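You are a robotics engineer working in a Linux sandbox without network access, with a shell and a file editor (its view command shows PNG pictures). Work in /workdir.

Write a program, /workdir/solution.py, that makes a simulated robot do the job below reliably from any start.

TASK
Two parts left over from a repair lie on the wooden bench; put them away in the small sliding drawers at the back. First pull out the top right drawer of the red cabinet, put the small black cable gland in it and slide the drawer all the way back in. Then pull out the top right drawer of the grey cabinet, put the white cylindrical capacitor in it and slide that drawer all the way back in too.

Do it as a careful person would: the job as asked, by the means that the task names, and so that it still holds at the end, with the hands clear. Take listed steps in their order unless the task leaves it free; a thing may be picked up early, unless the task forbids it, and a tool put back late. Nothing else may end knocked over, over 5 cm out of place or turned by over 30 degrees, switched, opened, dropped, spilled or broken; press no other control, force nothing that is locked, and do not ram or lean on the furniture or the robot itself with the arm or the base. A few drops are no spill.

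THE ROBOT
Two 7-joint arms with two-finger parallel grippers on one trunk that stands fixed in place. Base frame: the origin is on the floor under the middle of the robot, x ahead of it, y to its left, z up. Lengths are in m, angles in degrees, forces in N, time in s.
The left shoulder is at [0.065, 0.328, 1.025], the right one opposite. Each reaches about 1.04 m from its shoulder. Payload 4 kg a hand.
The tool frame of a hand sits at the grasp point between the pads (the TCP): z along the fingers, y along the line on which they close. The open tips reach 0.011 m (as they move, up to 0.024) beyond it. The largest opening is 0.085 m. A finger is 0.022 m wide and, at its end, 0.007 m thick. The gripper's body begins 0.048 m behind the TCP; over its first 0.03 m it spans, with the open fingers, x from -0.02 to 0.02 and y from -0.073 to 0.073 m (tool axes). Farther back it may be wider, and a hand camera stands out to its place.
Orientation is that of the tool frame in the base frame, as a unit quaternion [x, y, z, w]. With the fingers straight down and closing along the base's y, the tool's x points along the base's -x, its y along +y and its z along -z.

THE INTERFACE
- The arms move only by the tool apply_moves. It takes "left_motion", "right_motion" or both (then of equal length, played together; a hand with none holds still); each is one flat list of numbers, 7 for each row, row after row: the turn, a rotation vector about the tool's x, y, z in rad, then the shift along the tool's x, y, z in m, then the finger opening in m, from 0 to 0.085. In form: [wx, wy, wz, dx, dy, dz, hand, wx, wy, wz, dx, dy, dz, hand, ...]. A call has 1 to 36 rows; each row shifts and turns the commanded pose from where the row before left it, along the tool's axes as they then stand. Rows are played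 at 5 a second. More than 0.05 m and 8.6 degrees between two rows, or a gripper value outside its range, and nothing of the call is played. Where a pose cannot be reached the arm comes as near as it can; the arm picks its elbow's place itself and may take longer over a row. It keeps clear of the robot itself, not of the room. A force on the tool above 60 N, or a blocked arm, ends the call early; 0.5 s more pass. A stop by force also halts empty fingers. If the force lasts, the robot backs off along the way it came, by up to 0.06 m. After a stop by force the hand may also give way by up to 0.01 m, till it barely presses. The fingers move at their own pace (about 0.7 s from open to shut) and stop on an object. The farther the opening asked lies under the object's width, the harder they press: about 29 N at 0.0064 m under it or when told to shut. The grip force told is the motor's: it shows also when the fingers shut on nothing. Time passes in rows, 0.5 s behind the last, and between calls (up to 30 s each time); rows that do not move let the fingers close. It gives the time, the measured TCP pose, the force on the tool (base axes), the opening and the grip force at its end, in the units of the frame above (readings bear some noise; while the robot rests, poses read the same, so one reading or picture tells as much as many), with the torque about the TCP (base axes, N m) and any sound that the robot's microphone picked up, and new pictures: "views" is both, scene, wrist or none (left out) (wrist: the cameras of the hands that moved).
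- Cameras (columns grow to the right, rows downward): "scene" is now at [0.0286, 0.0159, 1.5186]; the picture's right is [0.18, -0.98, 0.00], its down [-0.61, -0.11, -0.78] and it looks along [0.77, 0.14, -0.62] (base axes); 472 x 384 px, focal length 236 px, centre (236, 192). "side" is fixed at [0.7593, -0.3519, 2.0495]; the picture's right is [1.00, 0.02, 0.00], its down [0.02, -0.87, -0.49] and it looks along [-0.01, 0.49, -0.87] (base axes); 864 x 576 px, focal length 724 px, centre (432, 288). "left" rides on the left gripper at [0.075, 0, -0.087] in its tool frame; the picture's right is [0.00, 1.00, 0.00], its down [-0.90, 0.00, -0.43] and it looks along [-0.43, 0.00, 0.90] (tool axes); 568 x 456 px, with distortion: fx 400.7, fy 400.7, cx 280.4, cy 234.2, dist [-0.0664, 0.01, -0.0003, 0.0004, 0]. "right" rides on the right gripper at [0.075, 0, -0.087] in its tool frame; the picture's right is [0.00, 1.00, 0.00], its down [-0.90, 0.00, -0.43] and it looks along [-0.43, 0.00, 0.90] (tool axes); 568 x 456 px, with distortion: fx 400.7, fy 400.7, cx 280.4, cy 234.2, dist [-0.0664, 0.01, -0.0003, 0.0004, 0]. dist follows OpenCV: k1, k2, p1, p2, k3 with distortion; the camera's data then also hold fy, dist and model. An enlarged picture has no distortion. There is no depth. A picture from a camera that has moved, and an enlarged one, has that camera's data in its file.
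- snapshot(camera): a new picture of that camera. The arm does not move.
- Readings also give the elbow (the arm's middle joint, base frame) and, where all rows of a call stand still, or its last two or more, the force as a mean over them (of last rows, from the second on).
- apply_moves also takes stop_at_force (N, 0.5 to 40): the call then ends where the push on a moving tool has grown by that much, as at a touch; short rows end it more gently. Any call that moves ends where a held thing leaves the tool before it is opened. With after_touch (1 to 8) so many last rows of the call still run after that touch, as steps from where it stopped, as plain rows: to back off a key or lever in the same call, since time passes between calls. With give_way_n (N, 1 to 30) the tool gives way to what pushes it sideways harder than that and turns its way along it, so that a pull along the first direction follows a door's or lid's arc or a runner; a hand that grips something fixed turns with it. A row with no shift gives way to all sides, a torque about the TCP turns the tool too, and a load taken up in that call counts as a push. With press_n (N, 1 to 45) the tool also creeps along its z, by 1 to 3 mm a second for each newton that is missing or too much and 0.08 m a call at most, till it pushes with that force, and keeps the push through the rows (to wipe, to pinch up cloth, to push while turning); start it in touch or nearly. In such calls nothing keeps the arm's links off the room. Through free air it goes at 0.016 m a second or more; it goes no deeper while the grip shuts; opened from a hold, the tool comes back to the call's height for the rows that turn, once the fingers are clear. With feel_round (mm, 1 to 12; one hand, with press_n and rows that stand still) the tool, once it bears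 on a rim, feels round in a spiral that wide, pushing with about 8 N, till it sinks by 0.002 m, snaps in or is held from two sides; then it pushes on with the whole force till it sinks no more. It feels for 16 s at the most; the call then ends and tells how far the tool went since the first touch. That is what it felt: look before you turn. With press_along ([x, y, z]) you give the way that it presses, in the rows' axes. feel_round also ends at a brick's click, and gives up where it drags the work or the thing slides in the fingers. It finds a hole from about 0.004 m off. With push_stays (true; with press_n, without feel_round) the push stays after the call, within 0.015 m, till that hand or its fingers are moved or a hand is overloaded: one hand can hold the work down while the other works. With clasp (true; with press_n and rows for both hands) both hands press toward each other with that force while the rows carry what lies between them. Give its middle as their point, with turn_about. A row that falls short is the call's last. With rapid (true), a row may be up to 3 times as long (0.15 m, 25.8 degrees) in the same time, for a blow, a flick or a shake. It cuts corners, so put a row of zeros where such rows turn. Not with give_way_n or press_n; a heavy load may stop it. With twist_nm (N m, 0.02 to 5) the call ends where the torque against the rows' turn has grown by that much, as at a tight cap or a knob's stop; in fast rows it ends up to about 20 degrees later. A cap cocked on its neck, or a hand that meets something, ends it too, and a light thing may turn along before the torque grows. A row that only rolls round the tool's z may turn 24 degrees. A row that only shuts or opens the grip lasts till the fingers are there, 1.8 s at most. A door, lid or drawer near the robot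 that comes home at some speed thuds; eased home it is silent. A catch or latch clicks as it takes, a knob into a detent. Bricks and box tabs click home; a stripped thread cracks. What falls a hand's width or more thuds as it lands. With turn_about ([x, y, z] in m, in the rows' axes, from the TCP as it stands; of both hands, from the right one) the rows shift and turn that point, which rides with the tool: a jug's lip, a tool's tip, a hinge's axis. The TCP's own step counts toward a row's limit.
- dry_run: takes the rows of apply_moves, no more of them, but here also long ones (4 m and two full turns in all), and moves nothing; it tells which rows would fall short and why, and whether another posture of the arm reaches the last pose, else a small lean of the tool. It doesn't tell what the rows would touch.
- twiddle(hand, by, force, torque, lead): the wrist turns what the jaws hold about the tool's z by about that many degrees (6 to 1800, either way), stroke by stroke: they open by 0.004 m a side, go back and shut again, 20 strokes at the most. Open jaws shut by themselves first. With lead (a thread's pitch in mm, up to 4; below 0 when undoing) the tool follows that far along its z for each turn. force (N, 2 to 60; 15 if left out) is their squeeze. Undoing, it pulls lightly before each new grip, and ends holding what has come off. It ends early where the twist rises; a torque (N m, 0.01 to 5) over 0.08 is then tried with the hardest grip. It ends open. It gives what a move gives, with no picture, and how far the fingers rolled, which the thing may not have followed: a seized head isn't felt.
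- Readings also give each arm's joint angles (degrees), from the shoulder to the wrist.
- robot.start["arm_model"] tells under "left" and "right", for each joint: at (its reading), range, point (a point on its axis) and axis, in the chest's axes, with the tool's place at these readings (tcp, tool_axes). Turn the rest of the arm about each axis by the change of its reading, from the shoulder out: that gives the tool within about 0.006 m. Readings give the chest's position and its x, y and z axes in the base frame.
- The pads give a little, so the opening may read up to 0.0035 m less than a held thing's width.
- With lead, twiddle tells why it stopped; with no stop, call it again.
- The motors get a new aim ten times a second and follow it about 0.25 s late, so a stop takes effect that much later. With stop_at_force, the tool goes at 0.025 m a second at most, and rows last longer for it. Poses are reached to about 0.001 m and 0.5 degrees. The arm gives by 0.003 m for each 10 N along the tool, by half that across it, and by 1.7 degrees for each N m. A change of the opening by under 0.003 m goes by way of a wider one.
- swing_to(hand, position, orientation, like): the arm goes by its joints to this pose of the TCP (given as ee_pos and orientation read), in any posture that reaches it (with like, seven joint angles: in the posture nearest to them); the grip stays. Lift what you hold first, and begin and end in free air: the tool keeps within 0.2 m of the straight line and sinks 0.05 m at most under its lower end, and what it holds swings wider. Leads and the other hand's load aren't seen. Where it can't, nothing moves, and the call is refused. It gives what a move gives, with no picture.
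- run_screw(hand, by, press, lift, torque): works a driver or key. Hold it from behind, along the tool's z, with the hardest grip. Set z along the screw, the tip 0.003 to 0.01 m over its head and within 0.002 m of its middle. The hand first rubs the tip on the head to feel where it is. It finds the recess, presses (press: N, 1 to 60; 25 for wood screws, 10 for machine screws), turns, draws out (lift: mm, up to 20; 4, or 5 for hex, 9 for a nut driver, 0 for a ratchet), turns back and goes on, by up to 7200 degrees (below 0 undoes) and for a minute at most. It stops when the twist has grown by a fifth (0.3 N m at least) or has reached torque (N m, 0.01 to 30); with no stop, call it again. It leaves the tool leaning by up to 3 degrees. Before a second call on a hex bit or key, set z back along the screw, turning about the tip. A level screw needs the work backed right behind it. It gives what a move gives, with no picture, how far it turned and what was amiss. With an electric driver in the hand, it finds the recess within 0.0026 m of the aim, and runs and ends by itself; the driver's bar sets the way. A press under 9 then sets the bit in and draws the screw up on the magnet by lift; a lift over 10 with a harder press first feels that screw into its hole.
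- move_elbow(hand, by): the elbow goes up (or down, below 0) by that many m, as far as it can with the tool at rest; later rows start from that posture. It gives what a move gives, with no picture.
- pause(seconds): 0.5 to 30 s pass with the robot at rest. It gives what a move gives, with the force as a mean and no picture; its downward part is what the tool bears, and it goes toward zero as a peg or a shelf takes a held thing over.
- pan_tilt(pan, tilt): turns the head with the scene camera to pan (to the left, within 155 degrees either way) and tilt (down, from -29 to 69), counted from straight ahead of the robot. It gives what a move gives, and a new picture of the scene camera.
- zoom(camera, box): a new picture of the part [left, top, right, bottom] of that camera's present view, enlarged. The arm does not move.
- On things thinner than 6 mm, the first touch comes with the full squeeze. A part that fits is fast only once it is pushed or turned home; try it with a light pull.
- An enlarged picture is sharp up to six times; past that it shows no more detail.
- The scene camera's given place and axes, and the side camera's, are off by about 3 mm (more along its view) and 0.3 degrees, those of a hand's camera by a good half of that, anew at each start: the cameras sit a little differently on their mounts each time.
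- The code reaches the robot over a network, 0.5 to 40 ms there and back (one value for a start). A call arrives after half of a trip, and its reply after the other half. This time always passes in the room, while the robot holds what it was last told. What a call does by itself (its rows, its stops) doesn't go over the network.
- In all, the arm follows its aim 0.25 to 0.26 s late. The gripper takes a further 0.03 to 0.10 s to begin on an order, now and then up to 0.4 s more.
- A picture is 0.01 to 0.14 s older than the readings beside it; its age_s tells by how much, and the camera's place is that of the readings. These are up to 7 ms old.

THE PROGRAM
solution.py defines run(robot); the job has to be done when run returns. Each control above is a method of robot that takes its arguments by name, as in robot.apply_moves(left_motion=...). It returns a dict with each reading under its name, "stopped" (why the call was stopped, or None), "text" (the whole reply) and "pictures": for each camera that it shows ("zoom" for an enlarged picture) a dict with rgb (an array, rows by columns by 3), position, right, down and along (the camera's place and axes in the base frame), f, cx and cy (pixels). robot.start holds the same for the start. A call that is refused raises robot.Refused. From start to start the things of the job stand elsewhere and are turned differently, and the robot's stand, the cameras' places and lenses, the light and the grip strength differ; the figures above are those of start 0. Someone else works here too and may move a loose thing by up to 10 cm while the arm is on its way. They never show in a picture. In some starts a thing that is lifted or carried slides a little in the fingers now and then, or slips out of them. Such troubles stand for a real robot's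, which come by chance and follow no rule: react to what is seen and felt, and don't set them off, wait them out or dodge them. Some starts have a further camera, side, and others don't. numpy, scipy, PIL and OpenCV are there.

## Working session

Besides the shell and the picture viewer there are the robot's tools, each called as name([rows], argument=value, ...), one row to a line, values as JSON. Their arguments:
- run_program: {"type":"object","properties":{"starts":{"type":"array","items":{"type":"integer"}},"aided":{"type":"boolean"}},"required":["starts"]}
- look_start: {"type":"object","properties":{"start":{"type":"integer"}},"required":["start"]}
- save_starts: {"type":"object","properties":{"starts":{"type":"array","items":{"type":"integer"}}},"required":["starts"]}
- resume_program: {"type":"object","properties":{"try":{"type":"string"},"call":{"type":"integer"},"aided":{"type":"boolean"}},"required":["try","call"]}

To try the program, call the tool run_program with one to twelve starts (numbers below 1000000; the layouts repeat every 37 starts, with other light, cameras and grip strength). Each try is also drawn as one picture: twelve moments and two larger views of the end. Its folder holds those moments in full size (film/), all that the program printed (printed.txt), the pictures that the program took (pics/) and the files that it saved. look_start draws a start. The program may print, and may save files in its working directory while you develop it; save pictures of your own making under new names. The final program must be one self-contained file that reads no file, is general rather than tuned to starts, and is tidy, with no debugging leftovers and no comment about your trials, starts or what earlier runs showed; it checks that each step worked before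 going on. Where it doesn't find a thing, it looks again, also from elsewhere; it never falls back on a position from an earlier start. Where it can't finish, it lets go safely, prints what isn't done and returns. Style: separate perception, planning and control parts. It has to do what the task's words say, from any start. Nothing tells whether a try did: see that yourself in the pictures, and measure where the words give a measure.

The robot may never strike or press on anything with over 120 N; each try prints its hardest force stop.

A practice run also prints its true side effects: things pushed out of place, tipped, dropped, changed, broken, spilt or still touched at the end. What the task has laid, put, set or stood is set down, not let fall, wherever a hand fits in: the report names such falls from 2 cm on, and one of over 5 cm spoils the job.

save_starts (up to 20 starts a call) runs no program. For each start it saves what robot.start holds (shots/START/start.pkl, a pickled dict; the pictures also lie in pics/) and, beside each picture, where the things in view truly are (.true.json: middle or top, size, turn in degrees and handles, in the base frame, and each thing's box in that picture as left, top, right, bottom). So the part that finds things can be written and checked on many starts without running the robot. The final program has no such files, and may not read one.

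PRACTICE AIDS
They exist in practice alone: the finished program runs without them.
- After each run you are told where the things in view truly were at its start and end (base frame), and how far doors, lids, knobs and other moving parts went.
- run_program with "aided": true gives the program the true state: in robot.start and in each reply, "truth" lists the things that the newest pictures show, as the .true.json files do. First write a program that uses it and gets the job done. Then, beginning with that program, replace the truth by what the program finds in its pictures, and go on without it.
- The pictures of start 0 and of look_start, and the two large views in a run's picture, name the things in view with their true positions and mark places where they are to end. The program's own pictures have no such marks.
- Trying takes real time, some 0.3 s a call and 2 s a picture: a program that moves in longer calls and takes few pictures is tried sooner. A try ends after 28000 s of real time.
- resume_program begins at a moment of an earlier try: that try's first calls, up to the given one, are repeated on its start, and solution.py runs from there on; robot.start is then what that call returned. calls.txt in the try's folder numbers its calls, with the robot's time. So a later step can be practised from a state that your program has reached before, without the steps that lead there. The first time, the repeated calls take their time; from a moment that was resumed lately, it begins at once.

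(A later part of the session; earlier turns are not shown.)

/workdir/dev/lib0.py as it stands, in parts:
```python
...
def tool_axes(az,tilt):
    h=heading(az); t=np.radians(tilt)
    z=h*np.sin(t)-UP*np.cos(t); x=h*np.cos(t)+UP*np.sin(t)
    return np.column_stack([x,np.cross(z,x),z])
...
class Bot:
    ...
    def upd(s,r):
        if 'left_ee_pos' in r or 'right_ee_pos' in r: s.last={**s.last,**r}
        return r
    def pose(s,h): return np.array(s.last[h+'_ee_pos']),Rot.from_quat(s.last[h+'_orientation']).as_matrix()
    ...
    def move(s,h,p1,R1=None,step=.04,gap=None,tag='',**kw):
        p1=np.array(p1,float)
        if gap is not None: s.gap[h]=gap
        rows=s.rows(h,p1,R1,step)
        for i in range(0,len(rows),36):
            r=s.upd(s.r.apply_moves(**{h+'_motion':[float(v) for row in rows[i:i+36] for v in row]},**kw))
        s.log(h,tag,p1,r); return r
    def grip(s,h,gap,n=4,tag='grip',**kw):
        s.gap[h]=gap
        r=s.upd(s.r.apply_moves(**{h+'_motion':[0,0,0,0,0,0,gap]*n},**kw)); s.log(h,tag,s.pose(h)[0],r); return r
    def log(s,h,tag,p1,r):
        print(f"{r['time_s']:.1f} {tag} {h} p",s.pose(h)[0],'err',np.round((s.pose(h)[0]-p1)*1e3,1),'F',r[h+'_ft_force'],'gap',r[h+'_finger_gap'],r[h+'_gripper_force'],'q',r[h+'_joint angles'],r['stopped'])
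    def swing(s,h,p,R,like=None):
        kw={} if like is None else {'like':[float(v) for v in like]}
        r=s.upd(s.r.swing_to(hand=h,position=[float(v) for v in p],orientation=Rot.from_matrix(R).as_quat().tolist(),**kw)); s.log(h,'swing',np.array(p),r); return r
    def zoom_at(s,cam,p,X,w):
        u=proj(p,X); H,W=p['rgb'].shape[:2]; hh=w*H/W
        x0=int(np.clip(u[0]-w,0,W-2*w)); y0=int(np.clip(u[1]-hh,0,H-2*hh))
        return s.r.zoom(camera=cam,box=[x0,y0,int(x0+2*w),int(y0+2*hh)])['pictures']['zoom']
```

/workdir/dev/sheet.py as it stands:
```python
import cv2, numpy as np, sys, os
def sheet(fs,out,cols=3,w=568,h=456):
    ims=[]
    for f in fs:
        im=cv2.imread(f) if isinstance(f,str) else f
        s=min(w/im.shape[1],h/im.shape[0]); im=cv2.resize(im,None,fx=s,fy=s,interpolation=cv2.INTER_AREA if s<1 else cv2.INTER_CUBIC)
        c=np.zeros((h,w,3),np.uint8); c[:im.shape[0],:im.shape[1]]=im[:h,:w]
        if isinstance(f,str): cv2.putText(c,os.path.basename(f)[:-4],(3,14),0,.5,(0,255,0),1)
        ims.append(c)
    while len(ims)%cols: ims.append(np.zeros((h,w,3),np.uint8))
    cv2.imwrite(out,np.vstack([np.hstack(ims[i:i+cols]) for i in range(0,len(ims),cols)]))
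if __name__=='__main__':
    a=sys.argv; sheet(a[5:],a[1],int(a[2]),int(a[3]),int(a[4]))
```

View /workdir/pics/a.png

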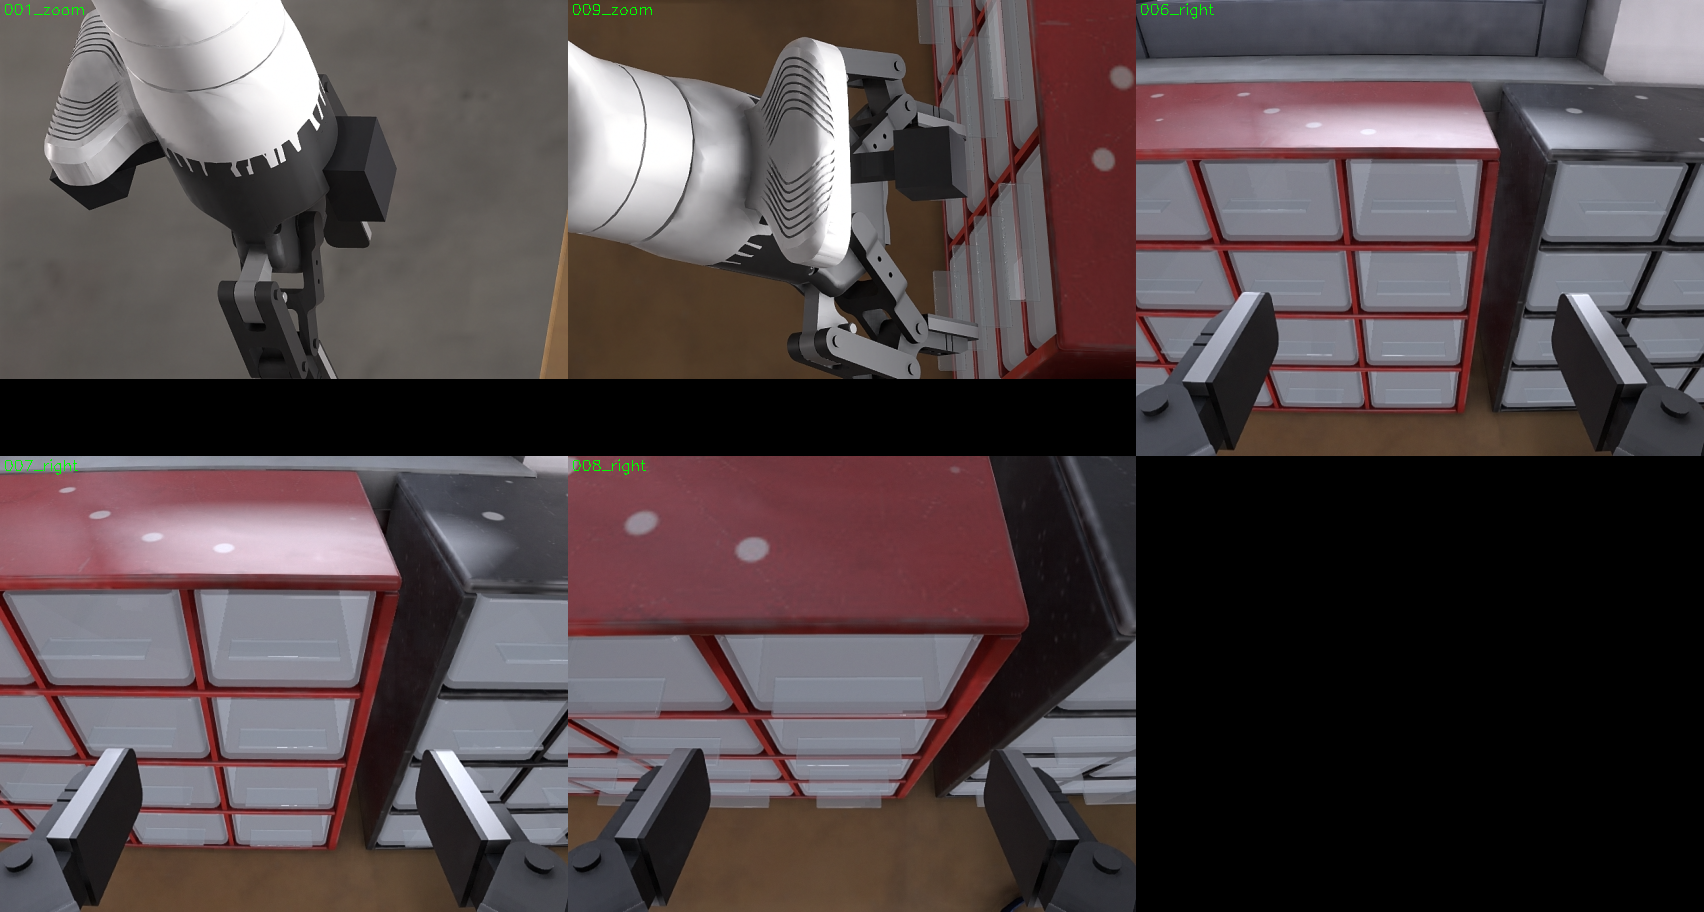

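View /workdir/pics/b.png

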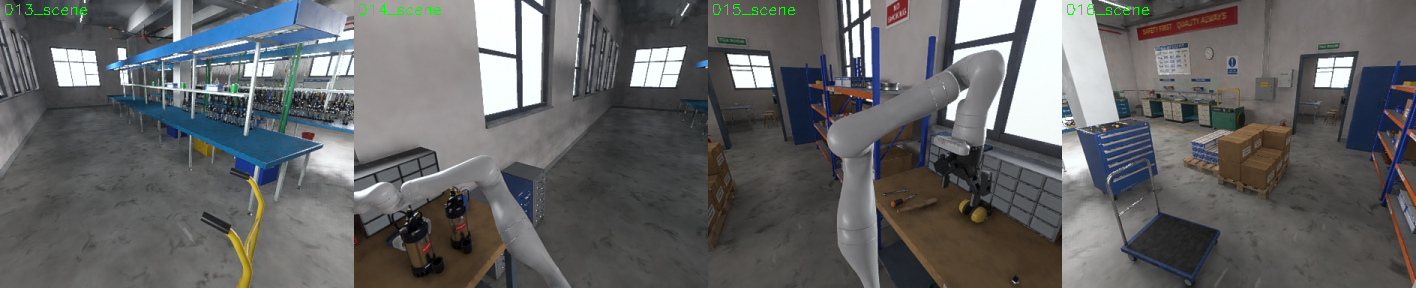

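```bash
cd /workdir/dev; cat > cam.py <<'E'
import numpy as np, cv2, json
np.set_printoptions(precision=4, suppress=True, linewidth=160)
def load(f):
    p={k:(np.array(v) if isinstance(v,list) else v) for k,v in json.load(open(f[:-4]+'.json')).items()}
    p['rgb']=cv2.imread(f)[:,:,::-1].copy(); return p
def project(p,X):
    d=np.asarray(X,float)-p['position']; z=d@p['along']; x=d@p['right']/z; y=d@p['down']/z
    if 'dist' in p:
        k1,k2,p1,p2,k3=p['dist']; r=x*x+y*y; g=1+k1*r+k2*r*r+k3*r**3
        x,y=x*g+2*p1*x*y+p2*(r+2*x*x), y*g+p1*(r+2*y*y)+2*p2*x*y
    return np.stack([p['cx']+p['f']*x,p['cy']+p.get('fy',p['f'])*y],-1)
def ray(p,uv):
    K=np.array([[p['f'],0,p['cx']],[0,p.get('fy',p['f']),p['cy']],[0,0,1.]])
    n=cv2.undistortPoints(np.array([[uv]],float),K,np.array(p.get('dist',np.zeros(5)),float))[0,0]
    return p['along']+n[0]*p['right']+n[1]*p['down']
def hit(p,uv,axis,val):
    r=ray(p,uv); return p['position']+r*(val-p['position'][axis])/r[axis]
def rect(p,P):
    uv=project(p,P).astype(np.float32)-0.5
    return cv2.remap(p['rgb'],uv[...,0],uv[...,1],cv2.INTER_CUBIC)
E
python3 - <<'E'
from cam import *
P='../runs/004_start0/pics/'
ims=[]
ys=np.arange(-0.03,-0.24,-0.00033); zs=np.arange(1.17,1.0,-0.00033)
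for n in ('006','007','010','008'):
    p=load(P+n+'_right.png')
    Y,Z=np.meshgrid(ys,zs); im=rect(p,np.stack([np.full_like(Y,0.960),Y,Z],-1))[:,:,::-1].copy()
    for y in np.arange(-0.04,-0.24,-0.01):
        u=int(round((y-ys[0])/-0.00033)); cv2.line(im,(u,0),(u,10),(0,255,0),1)
        if round(y*100)%2==0: cv2.putText(im,f'{y*1000:.0f}',(u-15,22),0,.35,(0,255,0))
    for z in np.arange(1.16,1.0,-0.01):
        v=int(round((z-zs[0])/-0.00033)); cv2.line(im,(0,v),(10,v),(0,255,0),1); cv2.line(im,(len(ys)-10,v),(len(ys),v),(0,255,0),1);cv2.putText(im,f'{z*1000:.0f}',(12,v+4),0,.35,(0,255,0))
    ims.append(im)
cv2.imwrite('../pics/a.png',np.vstack([np.hstack(ims[:2]),np.hstack(ims[2:])]))
p=load(P+'001_zoom.png')
print('hand: in plane y=0.3354; TCP',[0.3736,1.1293])
for name,uv,y in (('box tl',(337,172),.3354-.012),('box tr',(396,168),.3354-.012),('box br',(385,221),.3354-.012),('box bl',(326,220),.3354-.012),('box top far r',(376,117),.3354+.012),('base r',(337,135),.3354),('base l',(150,165),.3354),('cam l',(50,178),.3354),('cam bot',(90,209),.3354-.012),('white l',(45,155),.3354-.04)):
    X=hit(p,np.array(uv)*864/568,1,y); print(name,'tool x',round(.3736-X[0],4),'z',round(1.1293-X[2],4))
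E
```

```text
hand: in plane y=0.3354; TCP [0.3736, 1.1293]
box tl tool x -0.0345 z -0.109
box tr tool x -0.0624 z -0.1126
box br tool x -0.0473 z -0.0743
box bl tool x -0.0195 z -0.0743
box top far r tool x -0.0509 z -0.1193
base r tool x -0.0355 z -0.1204
base l tool x 0.058 z -0.0972
cam l tool x 0.1088 z -0.0866
cam bot tool x 0.0899 z -0.0792
white l tool x 0.0762 z -0.1505
```

View /workdir/pics/a.png

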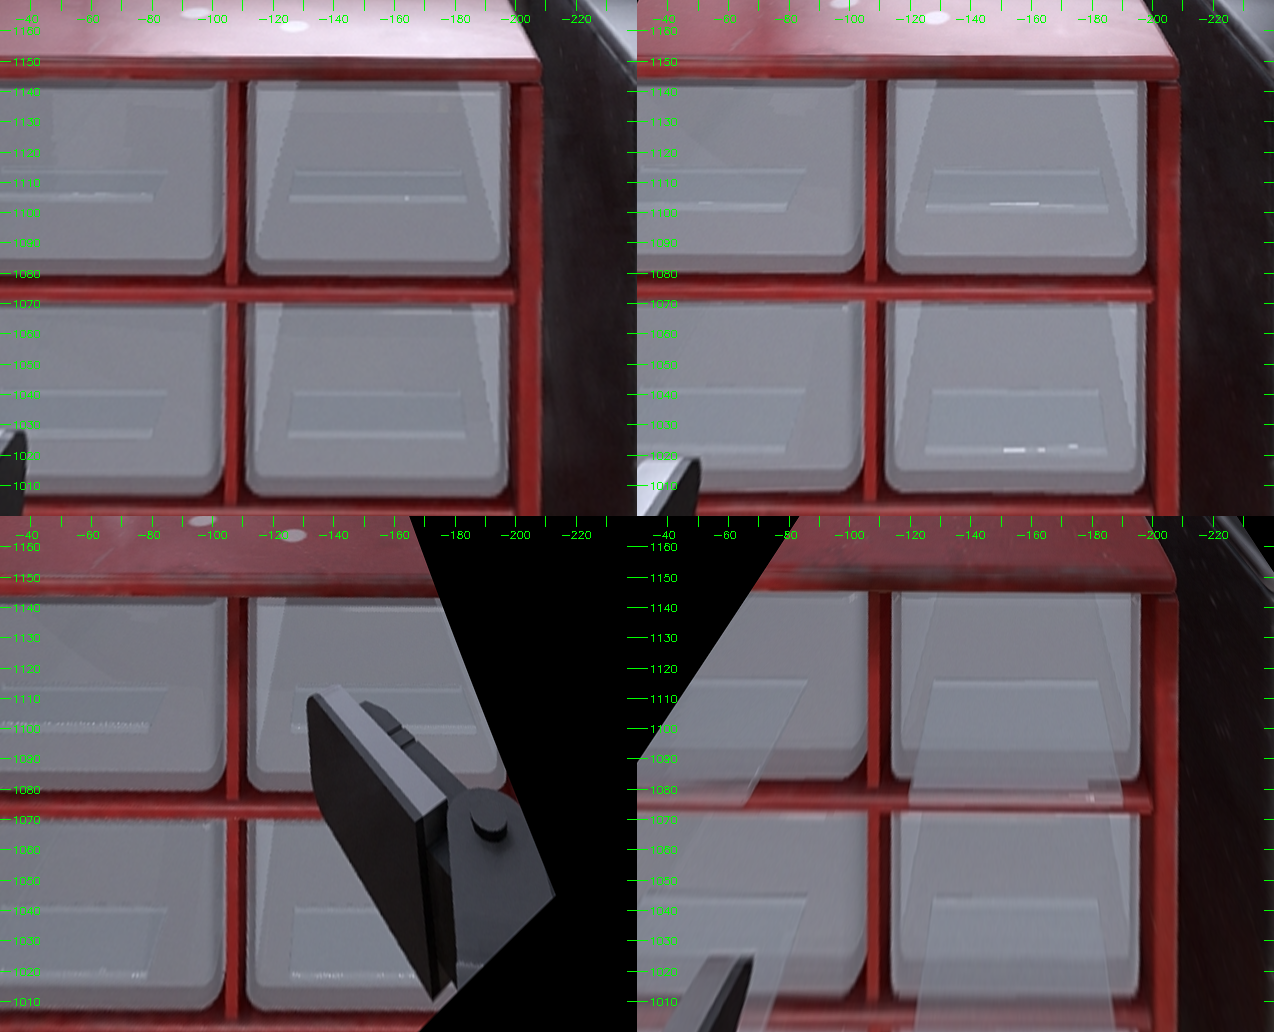

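```bash
cd /workdir/dev; cat > e2.py <<'E'
def truth(r,name):
    return [t for t in r.get('truth',[]) if t['name']==name]
def run(robot):
    b=Bot(robot); side=robot.start['pictures']['side']; h='right'
    b.move(h,b.pose(h)[0]+[0,0,.12],tag='up',gap=0.0)
    H=np.array([0.962,-0.155,1.113]); R=tool_axes(0,60)
    b.swing(h,H+[-.12,0,.05],R)
    b.move(h,H+[-.04,0,.018],R)
    r=b.move(h,H+[-.015,0,.018],R,step=.002,stop_at_force=3,tag='touch'); print(r['text'][:200])
    b.grip(h,0.0,3)
    b.move(h,H+[-.06,0,.018],R); b.grip(h,.074)
    b.move(h,H+[-.026,0.002,0],R,step=.01,tag='at tab',stop_at_force=5)
    b.grip(h,.04,6,views='wrist')
    b.zoom_at('side',side,b.pose('right')[0]+[-0.05,0,.03],100)
    for i in range(2):
        robot_rows=[0,0,0,0,-0.001,0,.04]+[0,0,0,0,0,0,.04]*3
        r=b.upd(robot.apply_moves(right_motion=robot_rows)); b.log(h,'lat',H,r); print(r['right_moment'])
    b.move(h,b.pose(h)[0]+[-.06,0,0],None,step=.01,tag='pull',stop_at_force=15)
    b.move(h,b.pose(h)[0]+[-.075,0,0],None,step=.005,tag='pull',stop_at_force=6,views='wrist')
    b.grip(h,.074)
    b.move(h,b.pose(h)[0]+[-.03,0,.0],None)
    b.move(h,b.pose(h)[0]+[0,0,.09],None,views='wrist')
    b.zoom_at('side',side,H+[-0.08,0,.0],80)
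    for tilt,gap in ((45,.013),(45,.018),(45,.030),(45,.035),(60,.030),(60,.035),(60,.018)):
        R=tool_axes(0,tilt)
        b.move(h,[0.905,-0.155,1.081+.10],R,gap=gap); b.grip(h,gap,3)
        b.move(h,[0.905,-0.155,1.081+.02],R,step=.003,stop_at_force=3,tag=f'probe {tilt} {gap}')
        r=b.grip(h,gap,3,views='wrist' if gap==.030 else 'none'); print('  h0',b.pose(h)[0][2]-1.081, r['right_moment'])
        if gap==.03: b.zoom_at('side',side,H+[-0.11,0,.03],80)
        b.move(h,[0.905,-0.155,1.081+.10],R)
E
cat lib0.py e2.py > ../solution.py
```

```text
(no output)
```

run_program(starts=[0])

```text
start 0: the program ran to its end; ended at 94 s after 55 calls; force stops 0; side effects: none; picture: runs/005_start0/film.png
truly, at the start (base frame, m): third top right small parts cabinet drawer middle [1.035, -0.155, 1.098], slid to 0.0 (shut 0.0, open 0.125); cable gland middle [0.623, 0.221, 0.867], turned -157.0 degrees; third top right small parts cabinet drawer inside top [1.037, -0.155, 1.081], turned -90.0 degrees; second top right small parts cabinet drawer middle [1.035, 0.275, 1.098], slid to 0.0 (shut 0.0, open 0.125); capacitor middle [0.561, -0.02, 0.881], turned 109.0 degrees; second top right small parts cabinet drawer inside top [1.037, 0.275, 1.081], turned -90.0 degrees; returned pump middle [0.558, -0.447, 0.99], turned -105.0 degrees; returned pump middle [0.59, -0.304, 0.99], turned -70.0 degrees
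truly, at the end (base frame, m): third top right small parts cabinet drawer middle [0.91, -0.155, 1.098], slid to 0.1247 (shut 0.0, open 0.125); cable gland middle [0.623, 0.221, 0.867], turned -157.0 degrees; third top right small parts cabinet drawer inside top [0.912, -0.155, 1.081], turned -90.0 degrees; second top right small parts cabinet drawer middle [1.035, 0.275, 1.098], slid to 0.0 (shut 0.0, open 0.125); capacitor middle [0.561, -0.02, 0.881], turned 109.0 degrees; second top right small parts cabinet drawer inside top [1.037, 0.275, 1.081], turned -90.0 degrees; third top third small parts cabinet drawer middle [1.035, -0.058, 1.098], slid to 0.0 (shut 0.0, open 0.125); third second right small parts cabinet drawer middle [1.035, -0.155, 1.025], slid to 0.0 (shut 0.0, open 0.125); fourth top left small parts cabinet drawer middle [1.035, -0.294, 1.098], slid to 0.0 (shut 0.0, open 0.125); third second third small parts cabinet drawer middle [1.035, -0.058, 1.025], slid to 0.0 (shut 0.0, open 0.125); fourth second left small parts cabinet drawer middle [1.035, -0.294, 1.025], slid to 0.0 (shut 0.0, open 0.125); third top second small parts cabinet drawer middle [1.035, 0.039, 1.098], slid to 0.0 (shut 0.0, open 0.125); third third right small parts cabinet drawer middle [1.035, -0.155, 0.952], slid to 0.0 (shut 0.0, open 0.125); third second second small parts cabinet drawer middle [1.035, 0.039, 1.025], slid to 0.0 (shut 0.0, open 0.125); third third third small parts cabinet drawer middle [1.035, -0.058, 0.952], slid to 0.0 (shut 0.0, open 0.125); fourth top second small parts cabinet drawer middle [1.035, -0.391, 1.098], slid to 0.0 (shut 0.0, open 0.125)
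truly, parts that move: third top right small parts cabinet drawer slides from 0 (shut) to 125 (open) mm: 0 at the start, 0 to 124.8 on the way, 124.7 at the end; second top right small parts cabinet drawer slides from 0 (shut) to 125 (open) mm: 0 at the start, 0 to 0 on the way, 0 at the end; third top third small parts cabinet drawer slides from 0 (shut) to 125 (open) mm: 0 at the start, 0 to 0 on the way, 0 at the end; third second right small parts cabinet drawer slides from 0 (shut) to 125 (open) mm: 0 at the start, 0 to 0 on the way, 0 at the end; fourth top left small parts cabinet drawer slides from 0 (shut) to 125 (open) mm: 0 at the start, 0 to 0 on the way, 0 at the end; third second third small parts cabinet drawer slides from 0 (shut) to 125 (open) mm: 0 at the start, 0 to 0 on the way, 0 at the end; fourth second left small parts cabinet drawer slides from 0 (shut) to 125 (open) mm: 0 at the start, 0 to 0 on the way, 0 at the end; third top second small parts cabinet drawer slides from 0 (shut) to 125 (open) mm: 0 at the start, 0 to 0 on the way, 0 at the end
9039 -0.1562  1.139 ] err [-1.1 -1.2 38. ] F [0.1, -1.1, 0.4] gap 0.0301 0.2 q [40.3, 52.4, 64.3, 55.6, -58.5, 33.9, 14.7] stopped in row 18 (right hand): the force on the tool changed by as much as was asked; the commanded pose now lies on the row's line, as far along as the tool got
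75.7 grip right p [ 0.9039 -0.1562  1.139 ] err [0. 0. 0.] F [-0.4, 0.6, 0.2] gap 0.0301 0.0 q [40.3, 52.4, 64.3, 55.7, -58.5, 33.8, 14.8] None
  h0 0.05800000000000005 [0.0, 0.0, -0.01]
76.7  right p [ 0.9045 -0.1546  1.1815] err [-0.5  0.4  0.5] F [0.1, -0.6, 0.3] gap 0.0301 0.1 q [38.0, 52.0, 67.5, 46.6, -54.5, 42.6, 7.1] None
77.4  right p [ 0.9054 -0.1549  1.1798] err [ 0.4  0.1 -1.2] F [0.3, -0.7, -0.4] gap 0.0347 0.0 q [38.4, 51.8, 66.9, 48.1, -55.0, 40.6, 8.8] None
78.5 grip right p [ 0.9056 -0.1553  1.1802] err [0. 0. 0.] F [0.3, -0.6, 0.2] gap 0.0347 0.1 q [38.4, 51.9, 67.0, 47.8, -54.9, 40.8, 8.5] None
82.3 probe 60 0.035 right p [ 0.904  -0.1551  1.1386] err [-1.  -0.1 37.6] F [0.9, 0.1, 0.8] gap 0.0347 0.3 q [40.0, 52.3, 63.4, 55.0, -56.4, 34.0, 13.0] stopped in row 17 (right hand): the force on the tool changed by as much as was asked; the commanded pose now lies on the row's line, as far along as the tool got
83.5 grip right p [ 0.9041 -0.1553  1.1386] err [0. 0. 0.] F [0.7, 1.3, 0.3] gap 0.0347 0.5 q [40.0, 52.3, 63.4, 55.0, -56.4, 33.9, 13.1] None
  h0 0.057600000000000096 [-0.01, 0.04, 0.01]
85.2  right p [ 0.9053 -0.1556  1.1803] err [ 0.3 -0.6 -0.7] F [0.2, -0.3, -0.2] gap 0.0347 0.1 q [37.6, 51.5, 65.5, 47.0, -53.3, 41.4, 7.5] None
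87.2  right p [ 0.9053 -0.1548  1.1816] err [0.3 0.2 0.6] F [-0.8, 0.2, -1.3] gap 0.0179 0.0 q [37.9, 51.5, 65.6, 47.3, -53.1, 40.9, 7.5] None
88.3 grip right p [ 0.9054 -0.1547  1.1814] err [0. 0. 0.] F [0.0, -0.1, -0.1] gap 0.0179 0.1 q [37.9, 51.5, 65.6, 47.3, -53.1, 40.9, 7.6] None
92.2 probe 60 0.018 right p [ 0.9054 -0.1542  1.1374] err [ 0.4  0.8 36.4] F [-0.8, -1.5, -0.2] gap 0.0179 0.1 q [39.4, 52.1, 62.0, 54.4, -54.6, 33.8, 11.9] stopped in row 17 (right hand): the force on the tool changed by as much as was asked; the commanded pose now lies on the row's line, as far along as the tool got
93.4 grip right p [ 0.9053 -0.1541  1.1375] err [0. 0. 0.] F [0.6, -0.5, 0.1] gap 0.0179 0.0 q [39.5, 52.1, 62.0, 54.4, -54.5, 33.8, 11.9] None
  h0 0.056499999999999995 [-0.03, -0.03, 0.0]
94.3  right p [ 0.9039 -0.1548  1.1815] err [-1.1  0.2  0.5] F [0.4, 0.0, 0.1] gap 0.0179 0.1 q [37.8, 51.0, 64.3, 47.5, -51.5, 40.5, 7.0] None
```

```bash
cd /workdir; grep -E "touch|tab|lat|pull|probe|h0|^\[" runs/005_start0/printed.txt | sed -E 's/ q \[[^]]*\]//; s/\(right hand\).*//' | cut -c1-170; sed -n '/at tab/,+1p' runs/005_start0/printed.txt | tail -1 | cut -c1-150; P=runs/005_start0/pics; python3 dev/sheet.py pics/a.png 3 568 420 $(ls $P/*.png | grep -v 000_)
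```

```text
11.9 touch right p [ 0.9273 -0.1552  1.1319] err [-19.7  -0.2   0.9] F [-0.7, -0.6, 0.2] gap 0.0 19.4 stopped in row 6 
17.8 at tab right p [ 0.937  -0.1542  1.1123] err [ 1.  -1.2 -0.7] F [0.5, 0.0, -0.2] gap 0.0737 0.1 None
21.3 lat right p [ 0.9365 -0.1554  1.1115] err [-25.5  -0.4  -1.5] F [1.2, -2.1, -0.5] gap 0.0555 29.2 None
[-0.15, 0.04, 0.28]
22.6 lat right p [ 0.9362 -0.1554  1.1115] err [-25.8  -0.4  -1.5] F [-0.5, -4.7, 0.8] gap 0.0555 29.1 None
[-0.14, 0.11, -0.8]
25.5 pull right p [ 0.876  -0.1553  1.1118] err [-0.2  0.1  0.3] F [-0.2, -3.4, 0.2] gap 0.0555 29.1 None
29.1 pull right p [ 0.8122 -0.1554  1.1116] err [11.2 -0.1 -0.2] F [-0.5, -0.8, -1.0] gap 0.0555 28.8 stopped in row 15 
40.6 probe 45 0.013 right p [ 0.9003 -0.1553  1.1268] err [-4.7 -0.3 25.8] F [-0.8, 0.5, 0.7] gap 0.013 0.1 stopped in row 21 
  h0 0.04580000000000006 [-0.01, 0.03, 0.01]
49.5 probe 45 0.018 right p [ 0.9035 -0.1547  1.1297] err [-1.5  0.3 28.7] F [0.0, -1.5, 0.8] gap 0.0175 0.1 stopped in row 14 
  h0 0.048899999999999944 [0.05, 0.04, 0.07]
57.7 probe 45 0.03 right p [ 0.9028 -0.1565  1.1324] err [-2.2 -1.5 31.4] F [-0.1, 0.4, 0.0] gap 0.0299 0.1 stopped in row 12 
  h0 0.05170000000000008 [0.02, 0.01, -0.04]
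65.2 probe 45 0.035 right p [ 0.9036 -0.155   1.1324] err [-1.4  0.  31.4] F [0.2, -0.3, 1.3] gap 0.0349 0.1 stopped in row 12 
  h0 0.05140000000000011 [0.02, 0.02, 0.03]
74.6 probe 60 0.03 right p [ 0.9039 -0.1562  1.139 ] err [-1.1 -1.2 38. ] F [0.1, -1.1, 0.4] gap 0.0301 0.2 stopped in row 18 
  h0 0.05800000000000005 [0.0, 0.0, -0.01]
82.3 probe 60 0.035 right p [ 0.904  -0.1551  1.1386] err [-1.  -0.1 37.6] F [0.9, 0.1, 0.8] gap 0.0347 0.3 stopped in row 17 
  h0 0.057600000000000096 [-0.01, 0.04, 0.01]
92.2 probe 60 0.018 right p [ 0.9054 -0.1542  1.1374] err [ 0.4  0.8 36.4] F [-0.8, -1.5, -0.2] gap 0.0179 0.1 stopped in row 17 
  h0 0.056499999999999995 [-0.03, -0.03, 0.0]
19.9 grip right p [ 0.9366 -0.1554  1.1116] err [0. 0. 0.] F [0.6, -2.8, 0.0] gap 0.0555 28.4 q [34.4, 56.0, 57.1, 47.3, -49.5, 32.9, 6.2] None
```

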